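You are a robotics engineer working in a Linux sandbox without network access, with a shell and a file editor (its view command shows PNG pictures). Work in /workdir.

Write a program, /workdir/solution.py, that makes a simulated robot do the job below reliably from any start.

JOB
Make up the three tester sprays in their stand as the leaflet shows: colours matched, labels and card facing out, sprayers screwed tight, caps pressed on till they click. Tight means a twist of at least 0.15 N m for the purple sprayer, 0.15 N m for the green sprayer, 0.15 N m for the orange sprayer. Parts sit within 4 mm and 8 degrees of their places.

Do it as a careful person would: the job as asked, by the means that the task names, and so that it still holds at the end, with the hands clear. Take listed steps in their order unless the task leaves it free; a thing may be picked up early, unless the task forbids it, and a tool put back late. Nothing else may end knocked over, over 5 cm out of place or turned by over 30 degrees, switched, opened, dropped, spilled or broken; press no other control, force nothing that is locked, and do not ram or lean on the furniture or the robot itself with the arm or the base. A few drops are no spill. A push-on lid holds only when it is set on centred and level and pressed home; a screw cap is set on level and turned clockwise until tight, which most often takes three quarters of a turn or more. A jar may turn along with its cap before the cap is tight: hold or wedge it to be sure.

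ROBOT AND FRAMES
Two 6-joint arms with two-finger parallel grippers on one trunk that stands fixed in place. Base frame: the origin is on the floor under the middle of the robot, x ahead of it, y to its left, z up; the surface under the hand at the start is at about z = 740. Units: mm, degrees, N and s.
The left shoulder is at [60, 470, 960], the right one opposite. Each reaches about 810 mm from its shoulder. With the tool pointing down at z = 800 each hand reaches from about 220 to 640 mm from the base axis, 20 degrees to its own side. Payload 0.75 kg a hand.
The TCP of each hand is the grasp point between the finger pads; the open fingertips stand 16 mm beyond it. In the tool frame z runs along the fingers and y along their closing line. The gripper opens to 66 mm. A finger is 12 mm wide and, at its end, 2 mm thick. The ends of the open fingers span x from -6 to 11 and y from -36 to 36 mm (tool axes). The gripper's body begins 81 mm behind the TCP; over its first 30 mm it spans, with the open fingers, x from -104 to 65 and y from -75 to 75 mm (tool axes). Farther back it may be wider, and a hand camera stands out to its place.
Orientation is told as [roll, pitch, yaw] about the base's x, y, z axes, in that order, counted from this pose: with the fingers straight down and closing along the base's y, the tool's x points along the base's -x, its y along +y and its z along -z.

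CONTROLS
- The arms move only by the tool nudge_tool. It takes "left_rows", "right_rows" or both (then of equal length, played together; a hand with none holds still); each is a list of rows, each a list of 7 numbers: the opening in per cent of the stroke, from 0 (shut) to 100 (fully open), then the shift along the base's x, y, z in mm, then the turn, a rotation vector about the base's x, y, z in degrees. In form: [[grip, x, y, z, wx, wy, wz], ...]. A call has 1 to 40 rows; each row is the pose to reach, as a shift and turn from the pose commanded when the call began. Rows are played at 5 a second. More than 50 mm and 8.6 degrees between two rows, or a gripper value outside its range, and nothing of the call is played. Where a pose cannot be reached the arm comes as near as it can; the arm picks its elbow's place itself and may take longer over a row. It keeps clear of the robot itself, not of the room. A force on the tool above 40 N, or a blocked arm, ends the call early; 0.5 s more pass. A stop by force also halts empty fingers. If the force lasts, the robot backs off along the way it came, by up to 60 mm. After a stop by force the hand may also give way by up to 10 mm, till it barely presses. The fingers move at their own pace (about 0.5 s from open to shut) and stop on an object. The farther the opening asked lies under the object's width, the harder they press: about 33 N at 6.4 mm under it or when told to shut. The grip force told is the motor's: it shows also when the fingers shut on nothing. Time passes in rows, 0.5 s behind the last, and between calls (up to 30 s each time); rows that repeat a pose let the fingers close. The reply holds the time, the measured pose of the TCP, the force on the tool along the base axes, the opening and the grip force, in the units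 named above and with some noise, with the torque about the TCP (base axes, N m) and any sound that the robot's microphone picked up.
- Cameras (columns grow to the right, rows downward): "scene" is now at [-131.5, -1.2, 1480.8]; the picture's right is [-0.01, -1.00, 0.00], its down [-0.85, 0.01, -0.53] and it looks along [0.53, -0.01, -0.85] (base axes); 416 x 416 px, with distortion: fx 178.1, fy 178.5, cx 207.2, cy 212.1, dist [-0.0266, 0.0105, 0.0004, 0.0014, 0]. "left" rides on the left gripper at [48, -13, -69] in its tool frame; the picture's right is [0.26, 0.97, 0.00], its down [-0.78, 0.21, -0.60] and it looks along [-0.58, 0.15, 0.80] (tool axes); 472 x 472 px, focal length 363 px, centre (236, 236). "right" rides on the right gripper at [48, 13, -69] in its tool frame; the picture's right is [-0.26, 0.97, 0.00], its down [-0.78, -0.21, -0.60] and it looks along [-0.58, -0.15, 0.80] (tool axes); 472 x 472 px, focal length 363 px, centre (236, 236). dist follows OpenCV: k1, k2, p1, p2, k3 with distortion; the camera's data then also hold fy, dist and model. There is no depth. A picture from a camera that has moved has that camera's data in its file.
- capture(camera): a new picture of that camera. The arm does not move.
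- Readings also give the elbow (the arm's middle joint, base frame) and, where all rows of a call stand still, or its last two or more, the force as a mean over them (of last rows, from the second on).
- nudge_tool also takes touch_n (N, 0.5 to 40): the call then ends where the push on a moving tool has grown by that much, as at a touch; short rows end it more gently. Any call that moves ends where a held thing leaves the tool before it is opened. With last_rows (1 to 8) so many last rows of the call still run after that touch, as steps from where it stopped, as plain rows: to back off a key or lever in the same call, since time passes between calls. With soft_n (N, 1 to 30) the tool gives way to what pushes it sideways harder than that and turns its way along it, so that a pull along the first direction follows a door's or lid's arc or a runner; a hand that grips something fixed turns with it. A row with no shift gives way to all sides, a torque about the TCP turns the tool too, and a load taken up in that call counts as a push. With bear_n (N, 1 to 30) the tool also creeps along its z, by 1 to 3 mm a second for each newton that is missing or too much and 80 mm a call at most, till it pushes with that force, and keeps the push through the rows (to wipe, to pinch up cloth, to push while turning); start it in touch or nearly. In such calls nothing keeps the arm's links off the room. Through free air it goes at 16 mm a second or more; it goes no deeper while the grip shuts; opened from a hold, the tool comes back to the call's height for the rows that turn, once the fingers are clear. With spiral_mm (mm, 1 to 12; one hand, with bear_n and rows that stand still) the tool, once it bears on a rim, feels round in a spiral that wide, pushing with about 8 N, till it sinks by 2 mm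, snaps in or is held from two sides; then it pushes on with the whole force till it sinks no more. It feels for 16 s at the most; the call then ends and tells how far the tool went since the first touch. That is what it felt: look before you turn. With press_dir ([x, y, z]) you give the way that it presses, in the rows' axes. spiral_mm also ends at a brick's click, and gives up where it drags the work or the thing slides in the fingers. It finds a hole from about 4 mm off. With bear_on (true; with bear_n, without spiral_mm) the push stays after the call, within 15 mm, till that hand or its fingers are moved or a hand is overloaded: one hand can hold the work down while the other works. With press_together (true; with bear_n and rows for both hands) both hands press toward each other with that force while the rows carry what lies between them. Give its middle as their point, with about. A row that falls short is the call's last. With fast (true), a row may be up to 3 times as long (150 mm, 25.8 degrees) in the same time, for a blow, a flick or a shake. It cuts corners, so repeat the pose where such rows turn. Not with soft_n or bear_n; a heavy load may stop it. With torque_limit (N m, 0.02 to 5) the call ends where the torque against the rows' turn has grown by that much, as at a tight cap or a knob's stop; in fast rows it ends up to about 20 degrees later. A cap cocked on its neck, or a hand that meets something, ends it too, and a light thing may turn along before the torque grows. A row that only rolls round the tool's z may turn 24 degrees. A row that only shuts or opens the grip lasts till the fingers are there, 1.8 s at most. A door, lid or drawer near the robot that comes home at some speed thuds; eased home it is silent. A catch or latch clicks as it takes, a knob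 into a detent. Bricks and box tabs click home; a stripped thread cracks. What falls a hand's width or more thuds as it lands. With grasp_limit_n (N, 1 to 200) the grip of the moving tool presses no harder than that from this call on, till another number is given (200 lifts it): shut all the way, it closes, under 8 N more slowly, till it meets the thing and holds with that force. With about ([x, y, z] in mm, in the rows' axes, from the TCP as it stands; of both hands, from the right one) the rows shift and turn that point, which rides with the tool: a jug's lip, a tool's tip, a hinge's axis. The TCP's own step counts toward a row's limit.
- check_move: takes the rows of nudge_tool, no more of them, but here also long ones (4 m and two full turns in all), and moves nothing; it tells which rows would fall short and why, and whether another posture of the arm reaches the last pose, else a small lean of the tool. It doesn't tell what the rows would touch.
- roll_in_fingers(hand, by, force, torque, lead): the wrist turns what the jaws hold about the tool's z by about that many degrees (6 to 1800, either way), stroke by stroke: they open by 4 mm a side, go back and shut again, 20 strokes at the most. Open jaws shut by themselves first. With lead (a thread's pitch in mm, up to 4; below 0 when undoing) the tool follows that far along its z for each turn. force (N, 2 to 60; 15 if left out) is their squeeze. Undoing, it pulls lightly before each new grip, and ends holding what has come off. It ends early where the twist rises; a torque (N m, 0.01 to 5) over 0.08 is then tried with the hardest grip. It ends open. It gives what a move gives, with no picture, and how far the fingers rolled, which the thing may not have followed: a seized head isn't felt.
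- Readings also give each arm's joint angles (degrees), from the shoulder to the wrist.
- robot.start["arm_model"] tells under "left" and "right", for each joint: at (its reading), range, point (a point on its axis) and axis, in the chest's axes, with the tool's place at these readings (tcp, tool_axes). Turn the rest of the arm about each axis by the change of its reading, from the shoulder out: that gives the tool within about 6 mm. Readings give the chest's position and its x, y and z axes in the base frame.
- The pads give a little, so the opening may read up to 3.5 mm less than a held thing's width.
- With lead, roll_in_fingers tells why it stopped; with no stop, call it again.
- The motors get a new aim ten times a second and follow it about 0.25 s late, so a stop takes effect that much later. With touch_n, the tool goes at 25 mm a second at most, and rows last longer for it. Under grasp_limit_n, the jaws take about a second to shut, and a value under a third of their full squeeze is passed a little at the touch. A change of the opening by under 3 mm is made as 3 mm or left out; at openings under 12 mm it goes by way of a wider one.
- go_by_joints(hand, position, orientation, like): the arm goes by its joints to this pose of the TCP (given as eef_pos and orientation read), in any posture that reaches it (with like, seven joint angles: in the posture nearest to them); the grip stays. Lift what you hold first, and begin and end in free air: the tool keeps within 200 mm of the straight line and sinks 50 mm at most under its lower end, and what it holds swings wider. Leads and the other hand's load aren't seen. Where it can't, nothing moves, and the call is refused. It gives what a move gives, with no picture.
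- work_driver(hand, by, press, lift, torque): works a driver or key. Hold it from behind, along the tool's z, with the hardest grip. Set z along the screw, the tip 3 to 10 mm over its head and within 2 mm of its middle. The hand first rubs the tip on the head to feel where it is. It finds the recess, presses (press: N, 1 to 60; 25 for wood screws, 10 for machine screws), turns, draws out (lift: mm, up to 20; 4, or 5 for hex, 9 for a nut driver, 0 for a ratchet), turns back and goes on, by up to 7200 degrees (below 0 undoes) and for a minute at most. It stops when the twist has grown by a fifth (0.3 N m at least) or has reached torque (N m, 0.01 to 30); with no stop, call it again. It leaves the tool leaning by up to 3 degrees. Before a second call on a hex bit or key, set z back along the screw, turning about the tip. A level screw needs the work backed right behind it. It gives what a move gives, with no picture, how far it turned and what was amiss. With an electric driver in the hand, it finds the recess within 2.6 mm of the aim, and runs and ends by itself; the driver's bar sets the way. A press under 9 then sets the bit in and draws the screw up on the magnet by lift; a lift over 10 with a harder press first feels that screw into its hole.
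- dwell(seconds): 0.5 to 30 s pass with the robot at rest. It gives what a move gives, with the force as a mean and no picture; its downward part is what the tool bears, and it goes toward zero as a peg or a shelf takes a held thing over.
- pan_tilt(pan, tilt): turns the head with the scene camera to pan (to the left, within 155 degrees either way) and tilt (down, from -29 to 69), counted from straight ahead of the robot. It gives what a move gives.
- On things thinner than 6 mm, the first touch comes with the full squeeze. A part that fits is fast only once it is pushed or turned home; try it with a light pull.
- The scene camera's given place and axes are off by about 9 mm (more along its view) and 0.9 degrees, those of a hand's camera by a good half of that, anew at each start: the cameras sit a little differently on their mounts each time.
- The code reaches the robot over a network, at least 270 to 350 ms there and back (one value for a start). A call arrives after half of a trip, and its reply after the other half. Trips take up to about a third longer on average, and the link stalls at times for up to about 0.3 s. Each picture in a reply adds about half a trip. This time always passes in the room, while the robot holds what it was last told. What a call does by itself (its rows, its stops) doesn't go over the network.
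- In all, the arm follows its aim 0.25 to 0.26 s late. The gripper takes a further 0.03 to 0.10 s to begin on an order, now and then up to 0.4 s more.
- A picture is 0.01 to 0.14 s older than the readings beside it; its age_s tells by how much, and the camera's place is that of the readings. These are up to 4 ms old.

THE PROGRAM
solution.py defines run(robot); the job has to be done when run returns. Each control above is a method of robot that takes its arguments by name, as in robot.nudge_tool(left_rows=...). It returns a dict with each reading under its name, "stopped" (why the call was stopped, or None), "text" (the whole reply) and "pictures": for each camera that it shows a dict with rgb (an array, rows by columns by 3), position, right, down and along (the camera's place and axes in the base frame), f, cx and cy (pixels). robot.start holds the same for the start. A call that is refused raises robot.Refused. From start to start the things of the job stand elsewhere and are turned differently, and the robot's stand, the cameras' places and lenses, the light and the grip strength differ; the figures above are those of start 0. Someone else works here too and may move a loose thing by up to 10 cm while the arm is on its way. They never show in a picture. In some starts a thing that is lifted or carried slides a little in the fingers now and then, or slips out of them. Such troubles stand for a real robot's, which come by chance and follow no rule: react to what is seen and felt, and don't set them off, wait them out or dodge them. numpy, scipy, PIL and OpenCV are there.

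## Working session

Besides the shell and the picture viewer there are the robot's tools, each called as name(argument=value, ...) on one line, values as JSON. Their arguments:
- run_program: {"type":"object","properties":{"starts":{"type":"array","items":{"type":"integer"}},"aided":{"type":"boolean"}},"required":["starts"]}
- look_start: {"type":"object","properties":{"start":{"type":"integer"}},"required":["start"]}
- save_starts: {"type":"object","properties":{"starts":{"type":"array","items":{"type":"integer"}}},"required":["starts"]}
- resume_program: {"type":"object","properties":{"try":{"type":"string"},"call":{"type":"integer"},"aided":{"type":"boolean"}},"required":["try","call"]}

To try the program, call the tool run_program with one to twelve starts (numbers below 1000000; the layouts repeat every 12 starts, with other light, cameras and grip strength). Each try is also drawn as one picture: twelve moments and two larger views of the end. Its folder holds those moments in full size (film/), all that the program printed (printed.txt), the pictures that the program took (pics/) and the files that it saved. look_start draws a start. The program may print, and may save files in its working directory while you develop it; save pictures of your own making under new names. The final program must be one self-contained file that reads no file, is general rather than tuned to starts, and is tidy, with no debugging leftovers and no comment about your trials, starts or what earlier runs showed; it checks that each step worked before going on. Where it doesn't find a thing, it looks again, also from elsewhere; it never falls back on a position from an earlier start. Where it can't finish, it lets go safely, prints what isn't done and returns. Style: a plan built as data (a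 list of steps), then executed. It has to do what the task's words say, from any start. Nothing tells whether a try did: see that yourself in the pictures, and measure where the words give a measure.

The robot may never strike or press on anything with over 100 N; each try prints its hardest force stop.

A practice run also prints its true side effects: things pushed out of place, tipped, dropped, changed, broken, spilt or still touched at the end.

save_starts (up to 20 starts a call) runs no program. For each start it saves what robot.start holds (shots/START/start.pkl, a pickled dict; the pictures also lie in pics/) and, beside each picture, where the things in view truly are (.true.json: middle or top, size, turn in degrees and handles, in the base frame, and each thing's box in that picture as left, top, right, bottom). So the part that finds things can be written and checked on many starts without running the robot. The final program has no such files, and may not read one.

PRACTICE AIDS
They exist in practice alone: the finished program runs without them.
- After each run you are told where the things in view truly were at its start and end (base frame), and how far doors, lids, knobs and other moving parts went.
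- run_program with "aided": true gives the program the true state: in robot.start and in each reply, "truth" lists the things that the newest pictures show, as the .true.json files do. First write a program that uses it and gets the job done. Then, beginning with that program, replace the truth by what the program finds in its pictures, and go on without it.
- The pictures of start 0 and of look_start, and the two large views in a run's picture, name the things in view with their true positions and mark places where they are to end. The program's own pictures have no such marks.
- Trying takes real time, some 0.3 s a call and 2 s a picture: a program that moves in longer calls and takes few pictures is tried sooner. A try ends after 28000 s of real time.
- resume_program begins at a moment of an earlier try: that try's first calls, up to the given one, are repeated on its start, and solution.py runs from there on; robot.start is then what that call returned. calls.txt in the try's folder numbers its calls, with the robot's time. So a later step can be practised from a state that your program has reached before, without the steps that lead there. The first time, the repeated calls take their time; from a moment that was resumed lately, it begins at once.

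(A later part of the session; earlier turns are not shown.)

```bash
cd /workdir && cat src/b3_view.py src/c_calib.py
```

```text
# ---------------------------------------------------------------- pictures

class View:
    """A picture of a hand camera, with the pose that the arm read for it."""

    def __init__(self, hand, picture, gap):
        self.hand, self.gap, self.rgb = hand, gap, picture["rgb"]
        self.f, self.centre = picture["f"], np.array([picture["cx"], picture["cy"]]) - 0.5
        axes = np.transpose([picture["right"], picture["down"], picture["along"]])
        self.T = pose(picture["position"], Rotation.from_matrix(axes).as_matrix())
        self.tool = self.T @ inv(MOUNT[hand])
        self.q = inverse(hand, self.tool)
        self.channels, self.hues, self.tints, self.bold = split_colours(self.rgb)
        self.other_arm = []

    @property
    def eye(self):
        return self.T[:3, 3]

    def project(self, points):
        c = (points - self.eye) @ self.T[:3, :3]
        return c[..., :2] / np.maximum(c[..., 2:], 1e-3) * self.f + self.centre

    def rays(self, pixels):
        flat = (np.asarray(pixels, float) - self.centre) / self.f
        return unit(np.concatenate([flat, np.ones_like(flat[..., :1])], -1) @ self.T[:3, :3].T)

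    def frames(self, pixels, margin=4):
        return ((pixels > margin) & (pixels < np.array(self.rgb.shape[1::-1]) - 1 - margin)).all(-1)

    def fingers(self):
        return finger_bodies(self.tool, self.gap)

    def shows(self, points, bodies, own=None):
        """Which points are in the picture, and hidden neither by the bodies nor by the robot."""
        shown = self.frames(self.project(points))
        for body in self.fingers() + self.other_arm + bodies:
            if shown.any() and body.may_hide(points[shown], self.eye):
                back, grow = inv(body.T), -0.25 if body.shape is own else 0.8
                shown[shown] = ~body.shape.hides(carry(back, points[shown]), carry(back, self.eye), grow)
        return shown

    def clear(self):
        """A map that is 1 where the fingers leave the view free."""
        size = self.rgb.shape[1::-1]
        coarse = np.stack(np.meshgrid(*(np.arange(3.5, n, 8) for n in size)), -1)
        free = np.ones(coarse.shape[:2], bool)
        for finger in self.fingers():
            back = inv(finger.T)
            far = carry(back, self.eye + 300 * self.rays(coarse).reshape(-1, 3))
            free &= ~finger.shape.hides(far, carry(back, self.eye), 1.5).reshape(free.shape)
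        return cv2.resize(free.astype(np.float32), size, interpolation=cv2.INTER_NEAREST)

    def pick(self, image, pixels):
        """The image's values at the pixels, and 0 outside it."""
        inside = self.frames(pixels, 0)
        column, row = np.moveaxis(np.where(inside[..., None], pixels, 0).round().astype(int), -1, 0)
        return image[row, column] * inside

    def sample(self, pixels, channel):
        return ndimage.map_coordinates(self.channels[channel], [pixels[..., 1], pixels[..., 0]], order=1, mode="nearest")


def split_colours(rgb):
    """Channels purple, green, orange, grey, red in units of the table's brightness; maps of strong and of pale hues."""
    smooth = cv2.GaussianBlur(rgb.astype(np.float32), (0, 0), 0.7)
    light = smooth.mean(2)
    pale = smooth[(light > np.percentile(light, 60)) & (np.ptp(smooth, axis=2) < 0.45 * light)]
    white = np.median(pale, axis=0) if len(pale) else np.full(3, light.max())
    r, g, b = np.moveaxis(smooth / white, 2, 0)
    grey = np.sqrt((r + g + b) / 3 + 0.02) * 1.6
    channels = np.array([1.6 * (b - g), 1.6 * (g - b), r - b, grey, 1.2 * (r - g)], np.float32)
    hue, purity, value = np.moveaxis(cv2.cvtColor(np.dstack([r, g, b]).astype(np.float32), cv2.COLOR_RGB2HSV), 2, 0)
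    hues, tints = np.full((2,) + light.shape, GREY, np.uint8)
    for channel, middle, spread, least in ((0, 266, 24, 0.27), (1, 102, 25, 0.33), (2, 26, 12, 0.48), (RED, 358, 12, 0.5)):
        alike = (abs(wrap(hue - middle)) < spread) & (purity * value > 0.1)
        hues[alike & (purity > least)] = tints[alike & (purity > least * 0.45)] = channel
    return channels, hues, tints, cv2.dilate(((purity > 0.3) | (value < 0.45)).astype(np.uint8), np.ones((7, 7)))


class Body:
    """A thing with a shape and a pose."""

    def __init__(self, kind, colour, T, shape=None):
        self.kind, self.colour, self.T = kind, colour, T
        self.shape = shape or SHAPES[kind, colour]

    def __str__(self):
        return self.kind if self.colour is None else f"{COLOURS[self.colour]} {self.kind}"

    @property
    def p(self):
        return self.T[:3, 3]

    @property
    def axis(self):
        return self.T[:3, 2]

    @property
    def middle(self):
        return carry(self.T, np.mean(self.shape.bounds, 0))

    @property
    def core(self):
        """The middle of its first solid."""
        return carry(self.T, self.shape.blocks[0, :3])

    @property
    def radius(self):
        return norm(np.subtract(*self.shape.bounds)) / 2

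    def may_hide(self, points, eye):
        rays, to_middle = unit(points - eye), self.middle - eye
        return bool((norm(np.cross(rays, to_middle)) < self.radius + 1).any())

    def at(self, T):
        return Body(self.kind, self.colour, T, self.shape)


def finger_bodies(tool, gap):
    return [Body("finger", None, tool @ pose([0, side * gap / 2, 0]), FINGER[side]) for side in (-1, 1)]


class Edges:
    """A body's edges in one view, matched with the steps that the picture has near them."""

    def __init__(self, body, view, others):
        self.body, self.view = body, view
        edges = body.shape.outline(carry(inv(body.T), view.eye))
        others = [b for b in others if b is not body]
        self.shown = view.shows(carry(body.T, edges[:, :3]), [body] + others, body.shape)
        self.local = edges[self.shown]

    def locate(self):
        """Places the edges in the picture."""
        view, T = self.view, self.body.T
        self.local = self.body.shape.outline(carry(inv(T), view.eye))[self.shown]
        self.points = carry(T, self.local[:, :3])
        self.pixels = view.project(self.points)
        self.tangent = unit(view.project(self.points + 0.1 * self.local[:, 3:6] @ T[:3, :3].T) - self.pixels)
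        self.normal = self.tangent[:, ::-1] * [1, -1]

    def steps(self, reach):
        """How steep the picture is across each edge, within reach pixels to either side."""
        self.locate()
        self.across = np.arange(-reach - 1, reach + 1.01, 0.5)
        grid = (self.pixels[:, None, None] + self.across[:, None, None] * self.normal[:, None, None]
                + np.array([-1.5, 0, 1.5])[:, None] * self.tangent[:, None, None])
        profile = np.zeros(grid.shape[:2])
        for channel in np.unique(self.local[:, 6]):
            rows = self.local[:, 6] == channel
            profile[rows] = self.view.sample(grid[rows], int(channel)).mean(2)
        self.across = self.across[2:-2]
        return abs(profile[:, 4:] - profile[:, :-4])

    def match(self, reach):
        steep = self.steps(reach + 1)
        peak = (steep[:, 1:-1] >= steep[:, :-2]) & (steep[:, 1:-1] > steep[:, 2:])
        worth = peak * np.minimum(steep[:, 1:-1], 0.25) * np.exp(-(self.across[1:-1] / (0.8 * reach)) ** 2)
        rows, k = np.arange(len(steep)), worth.argmax(1) + 1
        before, top, after = (steep[rows, k + d] for d in (-1, 0, 1))
        place = self.across[k] + 0.25 * np.clip((after - before) / np.maximum(2 * top - before - after, 1e-6), -1, 1)
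        self.found = self.pixels + place[:, None] * self.normal
        self.trust = peak.any(1) * np.clip((top - 0.025) / 0.12, 0, 1)

    def misses(self):
        """Pixels between the edges and their matches, and their change with a twist of the body."""
        self.locate()
        view = self.view
        c = (self.points - view.eye) @ view.T[:3, :3]
        slope = np.c_[self.normal, -np.sum(self.normal * c[:, :2], 1) / c[:, 2]] @ view.T[:3, :3].T * view.f / c[:, 2:]
        return np.sum((self.pixels - self.found) * self.normal, 1), slope

    def twist_rows(self, slope, origin):
        return np.c_[slope, np.radians(np.cross(self.points - origin, slope))]

    def weights(self, miss, reach):
        """Weak and stray matches count little, and no single view counts without bound."""
        weight = self.trust / (1 + (miss / (0.5 * reach)) ** 2) ** 2
        return 4 * weight / (1 + weight.sum() / 60)

    def agreement(self):
        """For each edge point, how clearly the picture has a step right there (0 to 1)."""
        self.match(3)
        return self.trust * np.exp(-(self.misses()[0] / 1.3) ** 2)


def fit_together(guesses, views, others, reaches, play=0.0):
    """Moves bodies till their edges lie on those in the views, and tells how well each then agrees.

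    guesses pairs each body with how far it may be off: six figures, or a 6 x 6 information matrix.
    The views after the first may be off by play.
    """
    bodies, starts = zip(*((body, body.T) for body, _ in guesses))
    eyes, first = [view.T for view in views], 6 * len(bodies)
    info = block_diag(*(np.diag(np.power(s, -2.0)) if np.ndim(s) == 1 else s for _, s in guesses),
                      np.diag(np.repeat([1e-3] + [play + 1e-3] * (len(views) - 1), 3) ** -2))
    x = np.zeros(len(info))
    for step, reach in enumerate(reaches):
        if step % 2 == 0:
            seen = [(i, k, Edges(body, view, others)) for i, body in enumerate(bodies) for k, view in enumerate(views)]
            seen = [(i, k, edges) for i, k, edges in seen if len(edges.local) >= 8]
        for _, _, edges in seen:
            edges.match(reach)
        for _ in range(2):
            H, g = info.copy(), info @ x
            for i, k, edges in seen:
                miss, slope = edges.misses()
                rows, weight = np.zeros((len(miss), len(x))), edges.weights(miss, reach)
                rows[:, 6 * i:6 * i + 6] = edges.twist_rows(slope, bodies[i].p)
                rows[:, first + 3 * k:first + 3 * k + 3] = -slope
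                H += rows.T @ (rows * weight[:, None])
                g += rows.T @ (weight * miss)
            x -= np.linalg.solve(H, g)
            for body, start, twist in zip(bodies, starts, x[:first].reshape(-1, 6)):
                body.T = nudged(start, twist)
            for view, eye, shift in zip(views, eyes, x[first:].reshape(-1, 3)):
                view.T = shifted(eye, shift)
    agreements = [[edges.agreement() for i, _, edges in seen if bodies[i] is body] for body in bodies]
    for view, eye in zip(views, eyes):
        view.T = eye
    return [np.concatenate(agreement).mean() if agreement else 0.0 for agreement in agreements]


def fit(body, views, others, spread, reaches=(6, 4, 2.5, 2), play=0.0):
    return fit_together([(body, spread)], views, others, reaches, play)[0]

# ------------------------------------------------------------- calibration

class Calibration:
    """What the readings are off by.

    x holds six joint offsets and the twist of the camera on its mount for each arm, then the stand's
    shift and turn, the trunk's height and lean over the table, and the reading error of each of the newest views.
    """
    SPREAD = np.array([1.0, 1, 1, 2.5, 2.5, 2.5, 5, 5, 5, 0.6, 0.6, 0.6] * 2 + [10, 10, 5, 5, 0.5, 0.5])
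    DRIFT = np.array([0.01, 0.02, 0.02, 0.03, 0.03, 0.03, 0, 0, 0, 0, 0, 0] * 2 + [0] * 6)
    READING = np.array([0.15, 0.15, 0.15, 0.04, 0.04, 0.04])
    PIVOT = np.array([500, 0, TABLE])
    KEPT = len(SPREAD)

    def __init__(self):
        self.x, self.info = np.zeros(self.KEPT), np.diag(self.SPREAD ** -2)
        self.mean, self.views = self.x.copy(), []

    def joints(self, hand):
        return self.x[12 * HANDS.index(hand):][:6]

    def mount(self, hand):
        return nudged(MOUNT[hand], self.x[12 * HANDS.index(hand):][6:12])

    def trunk(self):
        return nudged(pose(self.PIVOT), np.r_[0, 0, self.x[27:30], 0]) @ pose(-self.PIVOT)

    def tool(self, hand, q):
        """Where the tool truly is at these joint readings."""
        return self.trunk() @ forward(hand, q + self.joints(hand))

    def angles(self, hand, T):
        """The joint readings at which the tool truly is there."""
        return inverse(hand, inv(self.trunk()) @ T) - self.joints(hand)

    def take_in(self, views):
        doubt = np.linalg.inv(self.info)[:self.KEPT, :self.KEPT] + np.diag(self.DRIFT ** 2)
        self.info = block_diag(np.linalg.inv(doubt), *[np.diag(self.READING ** -2)] * len(views))
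        self.x = np.r_[self.x[:self.KEPT], np.zeros(6 * len(views))]
        self.mean, self.views = self.x.copy(), views
        self.place()

    def pose_view(self, view):
        view.tool = self.tool(view.hand, view.q)
        view.T = view.tool @ self.mount(view.hand)

    def place(self):
        """Gives the views their true poses; returns d(camera twist) / dx for each."""
        J = np.zeros((len(self.views), 6, len(self.x)))
        for k, view in enumerate(self.views):
            arm, own = 12 * HANDS.index(view.hand), self.KEPT + 6 * k
            mount = self.mount(view.hand)
            view.T = nudged(self.tool(view.hand, view.q) @ mount, self.x[own:own + 6])
            view.tool = view.T @ inv(mount)
            J[k, :, arm:arm + 6] = jacobian(view.hand, view.q + self.joints(view.hand), mount)
            J[k, :3, arm + 6:arm + 9] = J[k, 3:, arm + 9:arm + 12] = view.tool[:3, :3]
            J[k, :3, 27:30] = np.transpose([UP, *np.radians(np.cross(np.eye(3)[:2], view.eye - self.PIVOT))])
            J[k, 3:5, 28:30] = np.eye(2)
            J[k, :, own:own + 6] = np.eye(6)
        return J

    def step(self, H, g):
        change = -np.linalg.solve(H + self.info, g + self.info @ (self.x - self.mean))
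        self.x += change
        return change

    def settle(self, H):
        self.mean, self.info = self.x.copy(), self.info + H
        self.place()

    def from_edges(self, stand, others, reaches):
        """Refines all by the edges of the fingers and of the stand."""
        index = np.arange(len(self.x))
        of_mount, free = (index < 24) & (index % 12 >= 6), [0, 1, 5]
        for reach in reaches:
            H, g = np.zeros_like(self.info), np.zeros_like(self.x)
            for view, J in zip(self.views, self.place()):
                for body in view.fingers() + [stand]:
                    edges = Edges(body, view, others if body is stand else [])
                    if len(edges.local) < 12:
                        continue
                    edges.match(reach)
                    miss, slope = edges.misses()
                    rows = -edges.twist_rows(slope, view.eye) @ (J if body is stand else J * of_mount)
                    if body is stand:
                        rows[:, 24:27] = edges.twist_rows(slope, stand.p)[:, free]
                    weight = edges.weights(miss, reach) * (1 if body is stand else 0.1)
                    H += rows.T @ (rows * weight[:, None])
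                    g += rows.T @ (weight * miss)
            stand.T = nudged(stand.T, self.step(H, g)[24:27] @ np.eye(6)[free])
        self.settle(H)

    def from_features(self):
        """Bundle adjustment over the image features that several views share; returns their places."""
        found = [features(v) for v in self.views]
        for gate, ratio, scale in ((0.25, 0.75, 30.0), (0.008, 0.85, 2.0)):
            self.place()
            tracks = link_features(self.views, found, gate, ratio)
            if len(tracks) < 30:
                raise Trouble("the pictures have too few features to calibrate the cameras")
            H, cloud = self.adjust(found, tracks, scale)
        self.settle(H)
        return cloud

    def adjust(self, found, tracks, scale):
        which = np.array([i for t in tracks for i, _ in t])
        track = np.array([n for n, t in enumerate(tracks) for _ in t])
        seen = np.array([found[i][0][k] for t in tracks for i, k in t])
        firsts, focal = np.flatnonzero(np.diff(track, prepend=-1)), self.views[0].f

        def by_track(values):
            return np.add.reduceat(values, firsts)

        T = np.array([v.T for v in self.views])[which]
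        rays = unit(np.einsum("nij,nj->ni", T[:, :3, :3], np.c_[seen, np.ones(len(seen))]))
        across = np.eye(3) - rays[:, :, None] * rays[:, None, :]
        X = np.linalg.solve(by_track(across) + 1e-6 * np.eye(3), by_track(across @ T[:, :3, 3:]))[..., 0]
        for k in range(8 + int(scale / 2)):
            J_view = self.place()[which]
            T = np.array([v.T for v in self.views])[which]
            arm = X[track] - T[:, :3, 3]
            c = np.einsum("nji,nj->ni", T[:, :3, :3], arm)
            depth = np.maximum(c[:, 2:], 50)
            miss = (c[:, :2] / depth - seen) * focal
            root = np.sqrt(2 * (c[:, 2] > 50) / (1 + (norm(miss) / max(0.5, scale * 0.7 ** k)) ** 2))[:, None, None]
            J_point = np.concatenate([np.tile(np.eye(2), (len(c), 1, 1)), -(c[:, :2] / depth)[..., None]], 2)
            J_point = root * J_point @ T[:, :3, :3].transpose(0, 2, 1) * focal / depth[..., None]
            J = np.concatenate([-J_point, np.radians(np.cross(J_point, arm[:, None]))], 2) @ J_view
            to_point = J_point.transpose(0, 2, 1)
            own = np.linalg.inv(by_track(to_point @ J_point) + 1e-4 * np.eye(3))
            follows, pull = own @ by_track(to_point @ J), own @ by_track(to_point @ (root * miss[..., None]))
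            J = (J - J_point @ follows[track]).reshape(-1, len(self.x))
            H = J.T @ J
            X -= pull[..., 0] + follows @ self.step(H, J.T @ (root[..., 0] * miss).ravel())
        return H, X[by_track((norm(miss) < 1.0).astype(int)) >= 3]


def features(view):
    """Feature places on the plane at unit depth, with their descriptors."""
    grey = cv2.cvtColor(view.rgb, cv2.COLOR_RGB2GRAY)
    grey = np.clip(grey * (210 / np.percentile(grey, 92)), 0, 255).astype(np.uint8)
    mask = (ndimage.maximum_filter(grey, 11) > 70).astype(np.uint8)
    sift = cv2.SIFT_create(nfeatures=900, contrastThreshold=0.02, enable_precise_upscale=True)
    keys, words = sift.detectAndCompute(grey, mask)
    if words is None:
        return np.zeros((0, 2)), np.zeros((0, 128))
    return (np.array([k.pt for k in keys]) - view.centre) / view.f, np.sqrt(words / words.sum(1, keepdims=True))


def link_features(views, found, gate, ratio):
    """Tracks of matching features whose rays pass within gate (radians) of each other."""
    rays = [unit(np.c_[p, np.ones(len(p))] @ v.T[:3, :3].T) for v, (p, _) in zip(views, found)]
    parent = {}

    def root(a):
        while parent.setdefault(a, a) != a:
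            a = parent[a]
        return a

    for i, j in itertools.combinations(range(len(views)), 2):
        if min(len(rays[i]), len(rays[j])) < 10:
            continue
        base = unit(views[j].T[:3, 3] - views[i].T[:3, 3])
        apart = np.sqrt(np.maximum(2 - 2 * found[i][1] @ found[j][1].T, 0))
        best = apart.argmin(1)
        first, second = np.partition(apart, 1, axis=1)[:, :2].T
        a, b = rays[i], rays[j][best]
        good = (first < ratio * second) & (apart.argmin(0)[best] == np.arange(len(best)))
        good &= (abs(np.sum(unit(np.cross(base, a)) * b, 1)) < gate) & ((a - b) @ base > 0.03)
        good &= norm(found[i][0] - found[j][0][best]) > 0.01
        k = np.flatnonzero(good)
        if gate > 0.05:
            if len(k) < 10:
                continue
            agree = cv2.findEssentialMat(found[i][0][k], found[j][0][best[k]], np.eye(3), cv2.RANSAC, 0.999, 0.003)[1]
            if agree is None or agree.sum() < max(9, 0.5 * len(k)):
                continue
            k = k[agree.ravel() > 0]
        for m in k:
            parent[root((i, m))] = root((j, best[m]))
    tracks = {}
    for a in list(parent):
        tracks.setdefault(root(a), []).append(a)
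    return [t for t in tracks.values() if len({i for i, _ in t}) == len(t)]
```

```bash
cd /workdir && cat src/d_find.py src/e_arm.py
```

```text
# ---------------------------------------------------------- finding things

BENCH_LOW, BENCH_HIGH = np.array([170.0, -680]), np.array([860.0, 380])
ON_TABLE = (4, 4, 0.7, 0.3, 0.3, 6)
ANYHOW = (3, 3, 3, 8, 8, 8)


def sweep(views, z, cell):
    """The edges that the views agree on in the level plane at z, as complex numbers of twice their angle."""
    size = ((BENCH_HIGH - BENCH_LOW) / cell).astype(int)
    plane = np.array([[cell, 0, BENCH_LOW[0]], [0, cell, BENCH_LOW[1]], [0, 0, z]])
    total, count = np.zeros(size[::-1], np.complex64), np.zeros(size[::-1], np.float32)
    for view in views:
        camera = view.T[:3, :3].T @ (plane - np.outer(view.eye, UP))
        warp = np.array([[view.f, 0, view.centre[0]], [0, view.f, view.centre[1]], [0, 0, 1]]) @ camera
        flat, weight = (cv2.warpPerspective(image, warp, tuple(size), flags=cv2.INTER_LINEAR | cv2.WARP_INVERSE_MAP)
                        for image in (view.channels[GREY], view.clear))
        depth = np.add.outer(camera[2, 1] * np.arange(size[1]), camera[2, 0] * np.arange(size[0])) + camera[2, 2]
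        weight = cv2.erode(weight, None) * np.clip((520 - depth) / 200, 0, 1).astype(np.float32) * (depth > 0)
        slope = cv2.Sobel(flat, -1, 1, 0) + 1j * cv2.Sobel(flat, -1, 0, 1)
        total += weight * slope ** 2 / (abs(slope) ** 2 + 0.2 ** 2)
        count += weight
    return total / (count + 1)


def outline_places(views, shape, level, yaws, cell=1.5, most=1):
    """Where on the table the shape's edges at that level show best: a list of (score, pose)."""
    field = sweep(views, TABLE + level, cell)
    edges = shape.edges[(abs(shape.edges[:, 2] - level) < 0.1) & (shape.edges[:, 5] == 0)]
    half = int(norm(edges[:, :2]).max() / cell) + 2
    scores = []
    for yaw in yaws:
        kernel = np.zeros((2 * half + 1,) * 2, np.complex64)
        column, row = (edges[:, :3] @ rz(yaw).T / cell + half).round().astype(int).T[:2]
        np.add.at(kernel, (row, column), -np.exp(2j * np.radians(heading(edges[:, 3:6]) + yaw)) / len(edges))
        scores.append(sum(cv2.filter2D(part(field).copy(), -1, part(kernel).copy()) for part in (np.real, np.imag)))
    best = np.max(scores, 0)
    rows, columns = np.nonzero((best == ndimage.maximum_filter(best, int(40 / cell))) & (best > 0))
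    places = [(best[r, c], pose([*BENCH_LOW + cell * np.array([c, r]), TABLE], rz(yaws[np.argmax([s[r, c] for s in scores])])))
              for r, c in zip(rows, columns)]
    return sorted(places, key=lambda place: -place[0])[:most]


def hue_shares(views, points, facing, bodies):
    """For each view that faces the points, the share of them that shows in each hue."""
    shares = np.zeros((len(views), RED + 1))
    for view, share in zip(views, shares):
        if angle(view.eye - points.mean(0), facing) < 80:
            hues = view.pick(view.hues, view.project(points))[view.shows(points, bodies)]
            share += np.bincount(hues, minlength=RED + 1) / len(points)
    return shares


def face_points(x, ys, zs):
    return np.array(list(itertools.product([x], np.linspace(*ys, 6), np.linspace(*zs, 4))))


def read_pockets(views, stand, bodies):
    """The colour of each pocket's label."""
    shares = [hue_shares(views, carry(stand.T, face_points(-29, (y - 20, y + 20), (11, 23))), -stand.T[:3, 0], bodies).sum(0)
              for y in POCKET_YS]
    return max(itertools.permutations(range(3)), key=lambda order: sum(s[c] for s, c in zip(shares, order)))


def read_label(views, bottle, bodies):
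    """Gives the bottle its colour and turn if a face shows a label, and tells whether one does."""
    evidence = np.zeros((4, 3))
    turned = bottle.T @ pose(R=rz(np.arange(4) * 90.0))
    places = carry(turned, face_points(-21, (-15, 15), (29, 61)))
    for view in views:
        shown = view.shows(places.reshape(-1, 3), [b for b in bodies if b is not bottle]).reshape(4, -1)
        shown = shown * np.clip(4 * np.sum(unit(view.eye - places.mean(1)) * -turned[:, :3, 0], 1) - 0.5, 0, 1)[:, None]
        tints = view.pick(view.tints, view.project(places))
        for colour in range(3):
            evidence[:, colour] += (shown * ((tints == colour) - 0.3)).mean(1)
    face, colour = np.unravel_index(evidence.argmax(), evidence.shape)
    if evidence.max() > 0.15:
        bottle.T, bottle.colour, bottle.shape = turned[face], int(colour), SHAPES["bottle", colour]
    return evidence.max() > 0.15


def unexplained(view, colour, bodies):
    """Masks of a colour's pixels, and of the pixels that no known thing of that colour accounts for."""
    fresh = view.clear.astype(np.uint8)
    for body in bodies:
        if colour in body.shape.edges[:, 6]:
            edges = body.shape.edges[body.shape.edges[:, 6] == colour]
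            points = carry(body.T, edges[:, :3])
            if ((points - view.eye) @ view.T[:3, 2]).min() > 10 and view.shows(points, [body], body.shape).any():
                hull = cv2.convexHull(view.project(points).round().astype(np.int32))
                cv2.fillConvexPoly(fresh, hull, 0)
                cv2.polylines(fresh, [hull], True, 0, 5)
    return (view.hues == colour) & (fresh > 0), fresh > 0


def colour_spots(views, masks, bodies):
    """Places where blobs of several views meet, the best attested first."""
    blobs = []
    for k, (view, (mask, _)) in enumerate(zip(views, masks)):
        closed = cv2.morphologyEx(mask.astype(np.uint8), cv2.MORPH_CLOSE, np.ones((5, 5)))
        _, _, stats, centres = cv2.connectedComponentsWithStats(closed)
        blobs += [(k, area / view.f ** 2, *view.eye, *view.rays(centre))
                  for area, centre in zip(stats[1:, 4], centres[1:]) if area > 40]
    blobs = np.reshape(blobs, (-1, 8))
    a, b = (blobs[k] for k in np.nonzero(blobs[:, :1] < blobs[:, 0]))
    base, cosine = b[:, 2:5] - a[:, 2:5], np.sum(a[:, 5:] * b[:, 5:], 1)
    on_a, on_b = np.sum(base * a[:, 5:], 1), np.sum(base * b[:, 5:], 1)
    far_a, far_b = np.array([on_a - cosine * on_b, cosine * on_a - on_b]) / np.maximum(1 - cosine ** 2, 1e-6)
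    p, q = a[:, 2:5] + far_a[:, None] * a[:, 5:], b[:, 2:5] + far_b[:, None] * b[:, 5:]
    areas, points = np.array([a[:, 1] * far_a ** 2, b[:, 1] * far_b ** 2]), (p + q) / 2
    points = points[(norm(p - q) < 10) & (cosine < 0.992) & (np.minimum(far_a, far_b) > 50) & (areas.min(0) > 120)
                    & (areas.max(0) < 2600) & (abs(points[:, 2] - TABLE - 75) < 75)
                    & (points[:, :2] > BENCH_LOW).all(1) & (points[:, :2] < BENCH_HIGH).all(1)]
    spots = []
    while len(points):
        near = norm(points[:, None] - points) < 7
        spot = points[near[near.sum(1).argmax()]].mean(0)
        points = points[norm(points - spot) > 14]
        ball = spot + 5 * np.r_[np.eye(3), -np.eye(3)]
        shown = np.array([v.pick(m[0], v.project(ball)).mean() for v, m in zip(views, masks)
                          if v.pick(m[1], v.project(ball)).all() and v.shows(spot[None], bodies).all()])
        if (shown > 0.3).sum() >= 2 and shown.mean() > 0.4:
            spots.append(spot)
    return spots


class Silhouettes:
    """Rays of the nearest views round a spot, and which of them show the colour."""

    def __init__(self, views, masks, bodies, spot):
        origins, rays, coloured = [], [], []
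        grid = np.stack(np.meshgrid(*[np.linspace(-33, 33, 25)] * 2), -1).reshape(-1, 2)
        for view, (mask, fresh) in sorted(zip(views, masks), key=lambda pair: norm(pair[0].eye - spot)):
            points = spot + grid @ along(view.eye - spot)[:, :2].T
            pixels = view.project(points)
            keep = view.pick(fresh, pixels) & (norm(grid) < 34)
            if len(rays) < 6 and view.pick(mask, pixels)[norm(grid) < 10].mean() > 0.25:
                keep[keep] = view.shows(points[keep], bodies)
                origins.append(points[keep] - spot)
                rays.append(unit(points[keep] - view.eye))
                coloured.append(view.pick(mask, pixels[keep]))
        self.spot = spot
        self.origins, self.rays = (np.concatenate(x + [np.zeros((0, 3))]).astype(np.float32) for x in (origins, rays))
        self.coloured = np.concatenate(coloured + [np.zeros(0, bool)])

    def overlap(self, shape, places, axes):
        """Intersection over union with the coloured part of a round shape, for each of its poses."""
        places, axes = (places - self.spot).astype(np.float32), axes.astype(np.float32)
        height = axes @ self.origins.T - np.sum(places * axes, 1)[:, None]
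        climb = axes @ self.rays.T + np.float32(1e-7)
        A = np.maximum(1 - climb ** 2, np.float32(1e-6))
        mid = (places @ self.rays.T - np.sum(self.origins * self.rays, 1) + height * climb) / A
        passing = (np.sum(self.origins ** 2, 1) - 2 * places @ self.origins.T + np.sum(places ** 2, 1)[:, None]
                   - height ** 2) / A - mid ** 2
        first = {True: np.float32(np.inf), False: np.float32(np.inf)}
        for _, _, radius, low, high, channel in shape.limbs:
            half = np.sqrt(np.maximum(radius ** 2 / A - passing, 0))
            ends = (low - height) / climb, (high - height) / climb
            enter, leave = np.maximum(mid - half, np.minimum(*ends)), np.minimum(mid + half, np.maximum(*ends))
            first[channel == GREY] = np.minimum(first[channel == GREY], np.where(enter < leave, enter, np.inf))
        painted = first[False] < first[True]
        return (painted & self.coloured).sum(1) / np.maximum((painted | self.coloured).sum(1), 1)

    def best_pose(self, shape):
        """The overlap and the pose that a random search ends with."""
        rng = np.random.default_rng(0)
        painted = [limb[3:5] for limb in shape.limbs if limb[5] != GREY]
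        middle = (np.min(painted) + np.max(painted)) / 2
        axes = unit(np.r_[[UP], rng.normal(size=(90, 3)), rz(np.arange(0, 360, 20.0))[..., 0]])
        centres = np.tile(self.spot, (len(axes), 1))
        for shift, turn in ((2.5, 0.25), (1.6, 0.16), (1.0, 0.1), (0.6, 0.05), (0, 0)):
            scores = self.overlap(shape, centres - middle * axes, axes)
            best = np.argsort(-scores)[:5]
            spread = np.r_[0, np.ones(13)][:, None, None]
            centres = (centres[best] + spread * shift * rng.normal(size=(14, 5, 3))).reshape(-1, 3)
            axes = unit(axes[best] + spread * turn * rng.normal(size=(14, 5, 3))).reshape(-1, 3)
        return scores.max(), pose(centres[0] - middle * axes[0], along(axes[0]))


def end_for_end(part):
    """The sprayer or cap turned over, with its coloured part in the same place."""
    return part.at(part.T @ pose(2 * part.shape.blocks[0, 2] * UP, rx(180)))


def guess_round_parts(views, colour, kinds, bodies):
    """What the views may show of these kinds and this colour besides the known bodies: (merit, part), best first."""
    masks = [unexplained(v, colour, bodies) for v in views]
    guesses = []
    for spot in colour_spots(views, masks, bodies)[:25]:
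        silhouettes = Silhouettes(views, masks, bodies, spot)
        for kind in kinds:
            overlap, T = silhouettes.best_pose(SHAPES[kind, colour])
            part = Body(kind, colour, T)
            if overlap > 0.62:
                ways = [part, end_for_end(part)] if kind == "sprayer" else [part]
                guesses += [(overlap + fit(way, views, bodies, ANYHOW), way) for way in ways]
    best = []
    for merit, part in sorted(guesses, key=lambda guess: -guess[0]):
        if all(part.kind != b.kind and b.shape.distance(carry(inv(b.T), [part.core]))[0] > 3 for _, b in best):
            best.append((merit, part))
    return best


def find_fixture(views, kind, level, yaws, bodies):
    """The best fitting thing of this kind that stands on the table, and how well it fits."""
    found = [Body(kind, None, T) for _, T in outline_places(views, SHAPES[kind, None], level, yaws, most=5)]
    scores = [fit(body, views, bodies, ON_TABLE) for body in found]
    return found[np.argmax(scores)], max(scores)


def find_card(views, yaw, bodies):
    """The card in its foot: where the views agree on red at the height of its heading."""
    spots = np.stack(np.meshgrid(*map(np.arange, BENCH_LOW, BENCH_HIGH, (2, 2)), [TABLE + 50], indexing="ij"), -1)[:, :, 0]
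    red = sum(view.pick((view.hues == RED) * view.clear, view.project(spots)) for view in views) ** 3
    found = []
    for turn in yaw + np.arange(0, 180, 10):
        bar = np.zeros((51, 51), np.float32)
        bar[tuple((25.5 + np.outer(rz(turn)[:2, 1], np.arange(-24, 25))).astype(int))] = 1
        response = cv2.filter2D(red, -1, bar)
        found.append((response.max(), turn, spots[np.unravel_index(response.argmax(), red.shape)]))
    _, turn, spot = max(found, key=lambda place: place[0])
    cards = [Body("card", None, pose(spot - 45 * UP, rz(turn + flip))) for flip in (0, 180)]
    scores = [fit(card, views, bodies, (4, 4, 1, 0.5, 3, 5), (12, 8, 5, 3, 2, 2)) for card in cards]
    return cards[np.argmax(scores)], max(scores)


def find_bottles(views, bodies):
    """The upright bottles that the views show besides the known bodies, with their labels not yet read."""
    found = []
    for score, T in outline_places(views, SHAPES["bottle", None], NECK_TOP, [0], cell=1.0, most=8):
        tries = [Body("bottle", None, T @ pose(R=rz(turn))) for turn in (0, 30, 60)]
        if score > 0.2 and all(norm(b.p - T[:3, 3]) > 30 for b in bodies):
            scores = [fit(bottle, views, bodies, (2, 2, 0.7, 0.3, 0.3, 15)) for bottle in tries]
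            if max(scores) > 0.38:
                found.append(tries[np.argmax(scores)])
    return found


class Clutter:
    """The distance to what is no part of the job: the leaflet, and any ground that is not seen to be bare."""
    LOW, CELL, SIZE = np.array([100.0, -760, TABLE]), 10.0, (90, 152, 45)

    def __init__(self, views, cloud, bodies):
        cells = self.LOW + self.CELL * np.moveaxis(np.indices(self.SIZE), 0, -1)
        depth, aside = self.leaflet(cloud, cells)
        filled = (np.maximum(depth, aside) < 0) & (cells[..., 2] < TABLE + 290)
        bold, unseen = self.ground(views, cells[:, :, 2:5], bodies)
        bold = ndimage.binary_opening(bold.all(2) & (np.maximum(depth, aside)[:, :, 2] > 30), np.ones((2, 2)))
        unseen = ndimage.binary_opening(unseen.all(2), np.ones((5, 5)))
        heights = np.maximum.reduce([150 * ndimage.binary_dilation(bold), 110 * (cells[:, :, 0, 0] < 170),
                                     unseen * np.where(cells[:, :, 0, 0] > 620, 330, 150 * (cells[:, :, 0, 0] > 300))])
        filled |= cells[..., 2] < TABLE + heights[..., None]
        self.field = ndimage.distance_transform_edt(~filled, self.CELL) - self.CELL / 2

    @staticmethod
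    def ground(views, cells, bodies):
        """Which cells look dark or vivid from nearly everywhere, and which are in no picture."""
        votes, seen, framed = np.zeros((3,) + cells.shape[:-1])
        for view in views:
            pixels, bare = view.project(cells), view.clear.copy()
            for body, block in ((body, block) for body in bodies for block in body.shape.blocks):
                corners = carry(body.T, block[:3] + (block[3:6] + 4) * list(itertools.product((-1, 1), repeat=3)))
                if ((corners - view.eye) @ view.T[:3, 2]).min() > 10:
                    cv2.fillConvexPoly(bare, cv2.convexHull(view.project(corners).astype(np.int32)), 0)
            framed += view.pick(view.clear, pixels)
            seen += view.pick(bare, pixels)
            votes += view.pick(bare * view.bold, pixels)
        return (votes >= 2) & (votes > 0.65 * seen), framed == 0

    @staticmethod
    def leaflet(cloud, cells):
        """How far the cells lie before the leaning board that bears most features, and beside it."""
        cloud = cloud[cloud[:, 2] > TABLE + 15]
        picks = cloud[np.random.default_rng(0).integers(len(cloud), size=(600, 3))]
        normals = unit(np.cross(picks[:, 1] - picks[:, 0], picks[:, 2] - picks[:, 0]))
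        on = (abs(np.einsum("kni,ki->kn", cloud - picks[:, :1], normals)) < 3) & (abs(abs(normals[:, 2:]) - 0.4) < 0.25)
        points = cloud[on[on.sum(1).argmax()]]
        middle = points.mean(0)
        normal = np.linalg.svd(points - middle)[2][2]
        level = unit(np.cross(UP, normal))
        ends, across = np.percentile((points - middle) @ level, (2, 98)), (cells - middle) @ level
        return (cells - middle) @ normal * np.sign(normal[2]), np.maximum(ends[0] - across, across - ends[1]) - 40

    def distance(self, points):
        return ndimage.map_coordinates(self.field, ((points - self.LOW) / self.CELL).T, order=1, mode="nearest")


# -------------------------------------------------------------------- arms

OPEN = 66.0
PARKED = np.array([0.0, -20, 110, 0, 90, 0])


def sag(hand, q):
    """How far the joints rest below their aim, for each row of joint angles."""
    def heights(angles):
        elbow, wrist, T = links(hand, angles)
        return np.stack([elbow[..., 2], wrist[..., 2], T[..., 2, 3]], -1)

    levers = np.degrees(heights(q[..., None, :] + 0.01 * np.eye(6)) - heights(q)[..., None, :]) / 10
    return np.sum(levers * [[0, 0, 0], [1.01, 1.22, 0.74], [0, 1.96, 0], [0, 0, 2.48], [0, 0, 1.96], [0, 0, 0]], -1)


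def stiction(sags):
    """How far the aim must lead a joint to move it."""
    return [0.3, 0.13, 0.28, 0.15, 0.13, 0.33] + abs(sags) * [0, 0.52, 0.37, 0, 0, 0]


def subdivide(hand, path, pace):
    """The path of joint angles in steps that one row may make."""
    rows = [path[0]]
    for a, b in zip(path, path[1:]):
        T = forward(hand, np.linspace(a, b, 11))
        steps = offset(T[1:], T[:-1]) * 10 / pace
        rows += list(np.linspace(a, b, int(max(norm(steps[:, :3]).max() / 34, norm(steps[:, 3:]).max() / 6)) + 2)[1:])
    return np.array(rows)


class Arm:
    """Moves one arm along true poses, making up for its sag and friction."""
    COMPLIANCE = np.array([0.3, 0.3, 0.3, 1.0, 1.0, 2.0])    # degrees for each N m

    def __init__(self, robot, hand, calibration):
        self.robot, self.hand, self.calibration = robot, hand, calibration
        self.opening, self.tweak, self.bias, self.heard = OPEN, np.zeros(6), np.zeros(6), ""
        self.read(robot.start)
        self.guess_aim()

    def read(self, reply):
        R = Rotation.from_euler("xyz", reply[self.hand + "_orientation"], degrees=True).as_matrix()
        self.q = inverse(self.hand, pose(reply[self.hand + "_eef_pos"], R * [-1, 1, -1])) + self.tweak
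        self.gap, self.squeeze = reply[self.hand + "_finger_gap"], reply[self.hand + "_grasp_force"]
        self.force, self.torque = np.array(reply[self.hand + "_ft_force"]), np.array(reply[self.hand + "_ft_torque"])
        self.heard += reply["text"]

    def guess_aim(self):
        self.aim, self.bias, self.trust = self.q + sag(self.hand, self.q), np.zeros(6), 0

    @property
    def T(self):
        return self.calibration.tool(self.hand, self.q)

    @property
    def parked(self):
        return abs(self.q - PARKED).max() < 6

    def angles(self, T):
        return self.calibration.angles(self.hand, T)

    def bodies(self, q):
        """The arm as an obstacle, at these joint angles."""
        elbow, wrist, _ = links(self.hand, q)
        tool = self.calibration.tool(self.hand, q)
        limbs = [Body("limb", None, pose(a, along(b - a)), LIMB) for a, b in ((SHOULDER[self.hand], elbow), (elbow, wrist))]
        return finger_bodies(tool, self.gap) + [Body("palm", None, tool, PALM)] + limbs

    def reset(self):
        """Goes to the parking place from any posture."""
        T = forward(self.hand, PARKED)
        angles = Rotation.from_matrix(T[:3, :3] * [-1, 1, -1]).as_euler("xyz", degrees=True)
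        self.read(self.robot.go_by_joints(hand=self.hand, position=T[:3, 3].tolist(), orientation=angles.tolist()))
        self.aim, self.bias, self.trust = PARKED, np.zeros(6), 3

    def play(self, aims, **options):
        aims = subdivide(self.hand, [self.aim, *aims], 1.38)[1:]
        for first in range(0, len(aims), 25):
            some = aims[first:first + 25]
            twists = offset(forward(self.hand, some), forward(self.hand, self.aim))
            rows = np.c_[np.full(len(some), 100 * self.opening / OPEN), twists].tolist()
            reply = self.robot.nudge_tool(**{self.hand + "_rows": rows}, **options)
            self.read(reply)
            self.aim = some[-1]
            if reply["stopped"]:
                self.guess_aim()
                raise Trouble(f"the {self.hand} arm was stopped: {reply['stopped']}")

    def follow(self, path, pace=1.0, push=None, **options):
        """Goes through these joint angles; push is a force and torque (N, N m) to bear at the same time."""
        rows = subdivide(self.hand, [self.q, *path], pace)
        moves, sags = np.diff(rows, axis=0), sag(self.hand, rows)
        ways = np.clip(np.r_[moves[:1], moves] / 0.04, -1, 1)
        aims = rows + sags + ways * stiction(sags) + self.bias
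        if push is not None:
            J = jacobian(self.hand, rows[-1])
            aims[1:] += self.COMPLIANCE * (np.degrees(J[:3].T @ push[:3]) / 1000 + J[3:].T @ push[3:])
        self.play(aims, **options)
        if push is None and norm(offset(self.T, self.calibration.tool(self.hand, rows[-1]))[:3]) < 4 + 8 / (1 + self.trust):
            self.trust = min(self.trust + 1, 4)
            self.bias += (abs(moves[-1]) > 0.1) * np.clip(rows[-1] - self.q, -0.6, 0.6) / self.trust

    def line(self, T, step=12.0, **options):
        """Goes straight to a pose."""
        start = self.T
        twist = offset(T, start)
        count = int(max(norm(twist[:3]) / step, norm(twist[3:]) / 5)) + 1
        path = self.angles(np.array([nudged(start, twist * (k + 1) / count) for k in range(count)]))
        if leeway(path).min() < -3:
            raise Trouble(f"the {self.hand} arm cannot reach there")
        self.follow(path, **options)

    def settle(self, T, within=0.7, point=(0, 0, 0), tries=4):
        """Goes to a pose, and corrects till a point of the tool is that near its place."""
        for _ in range(tries):
            self.line(T)
            if norm(carry(self.T, point) - carry(T, point)) < within:
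                break

    def jaws(self, opening, force=200):
        self.opening = opening
        rest = self.q + sag(self.hand, self.q) + self.bias
        self.play(np.tile(rest, (3 if opening else 6, 1)), grasp_limit_n=force)

    def look(self):
        view = View(self.hand, self.robot.capture(camera=self.hand)["pictures"][self.hand], self.gap)
        self.tweak, self.q = self.tweak + view.q - self.q, view.q
        self.calibration.pose_view(view)
        return view
```

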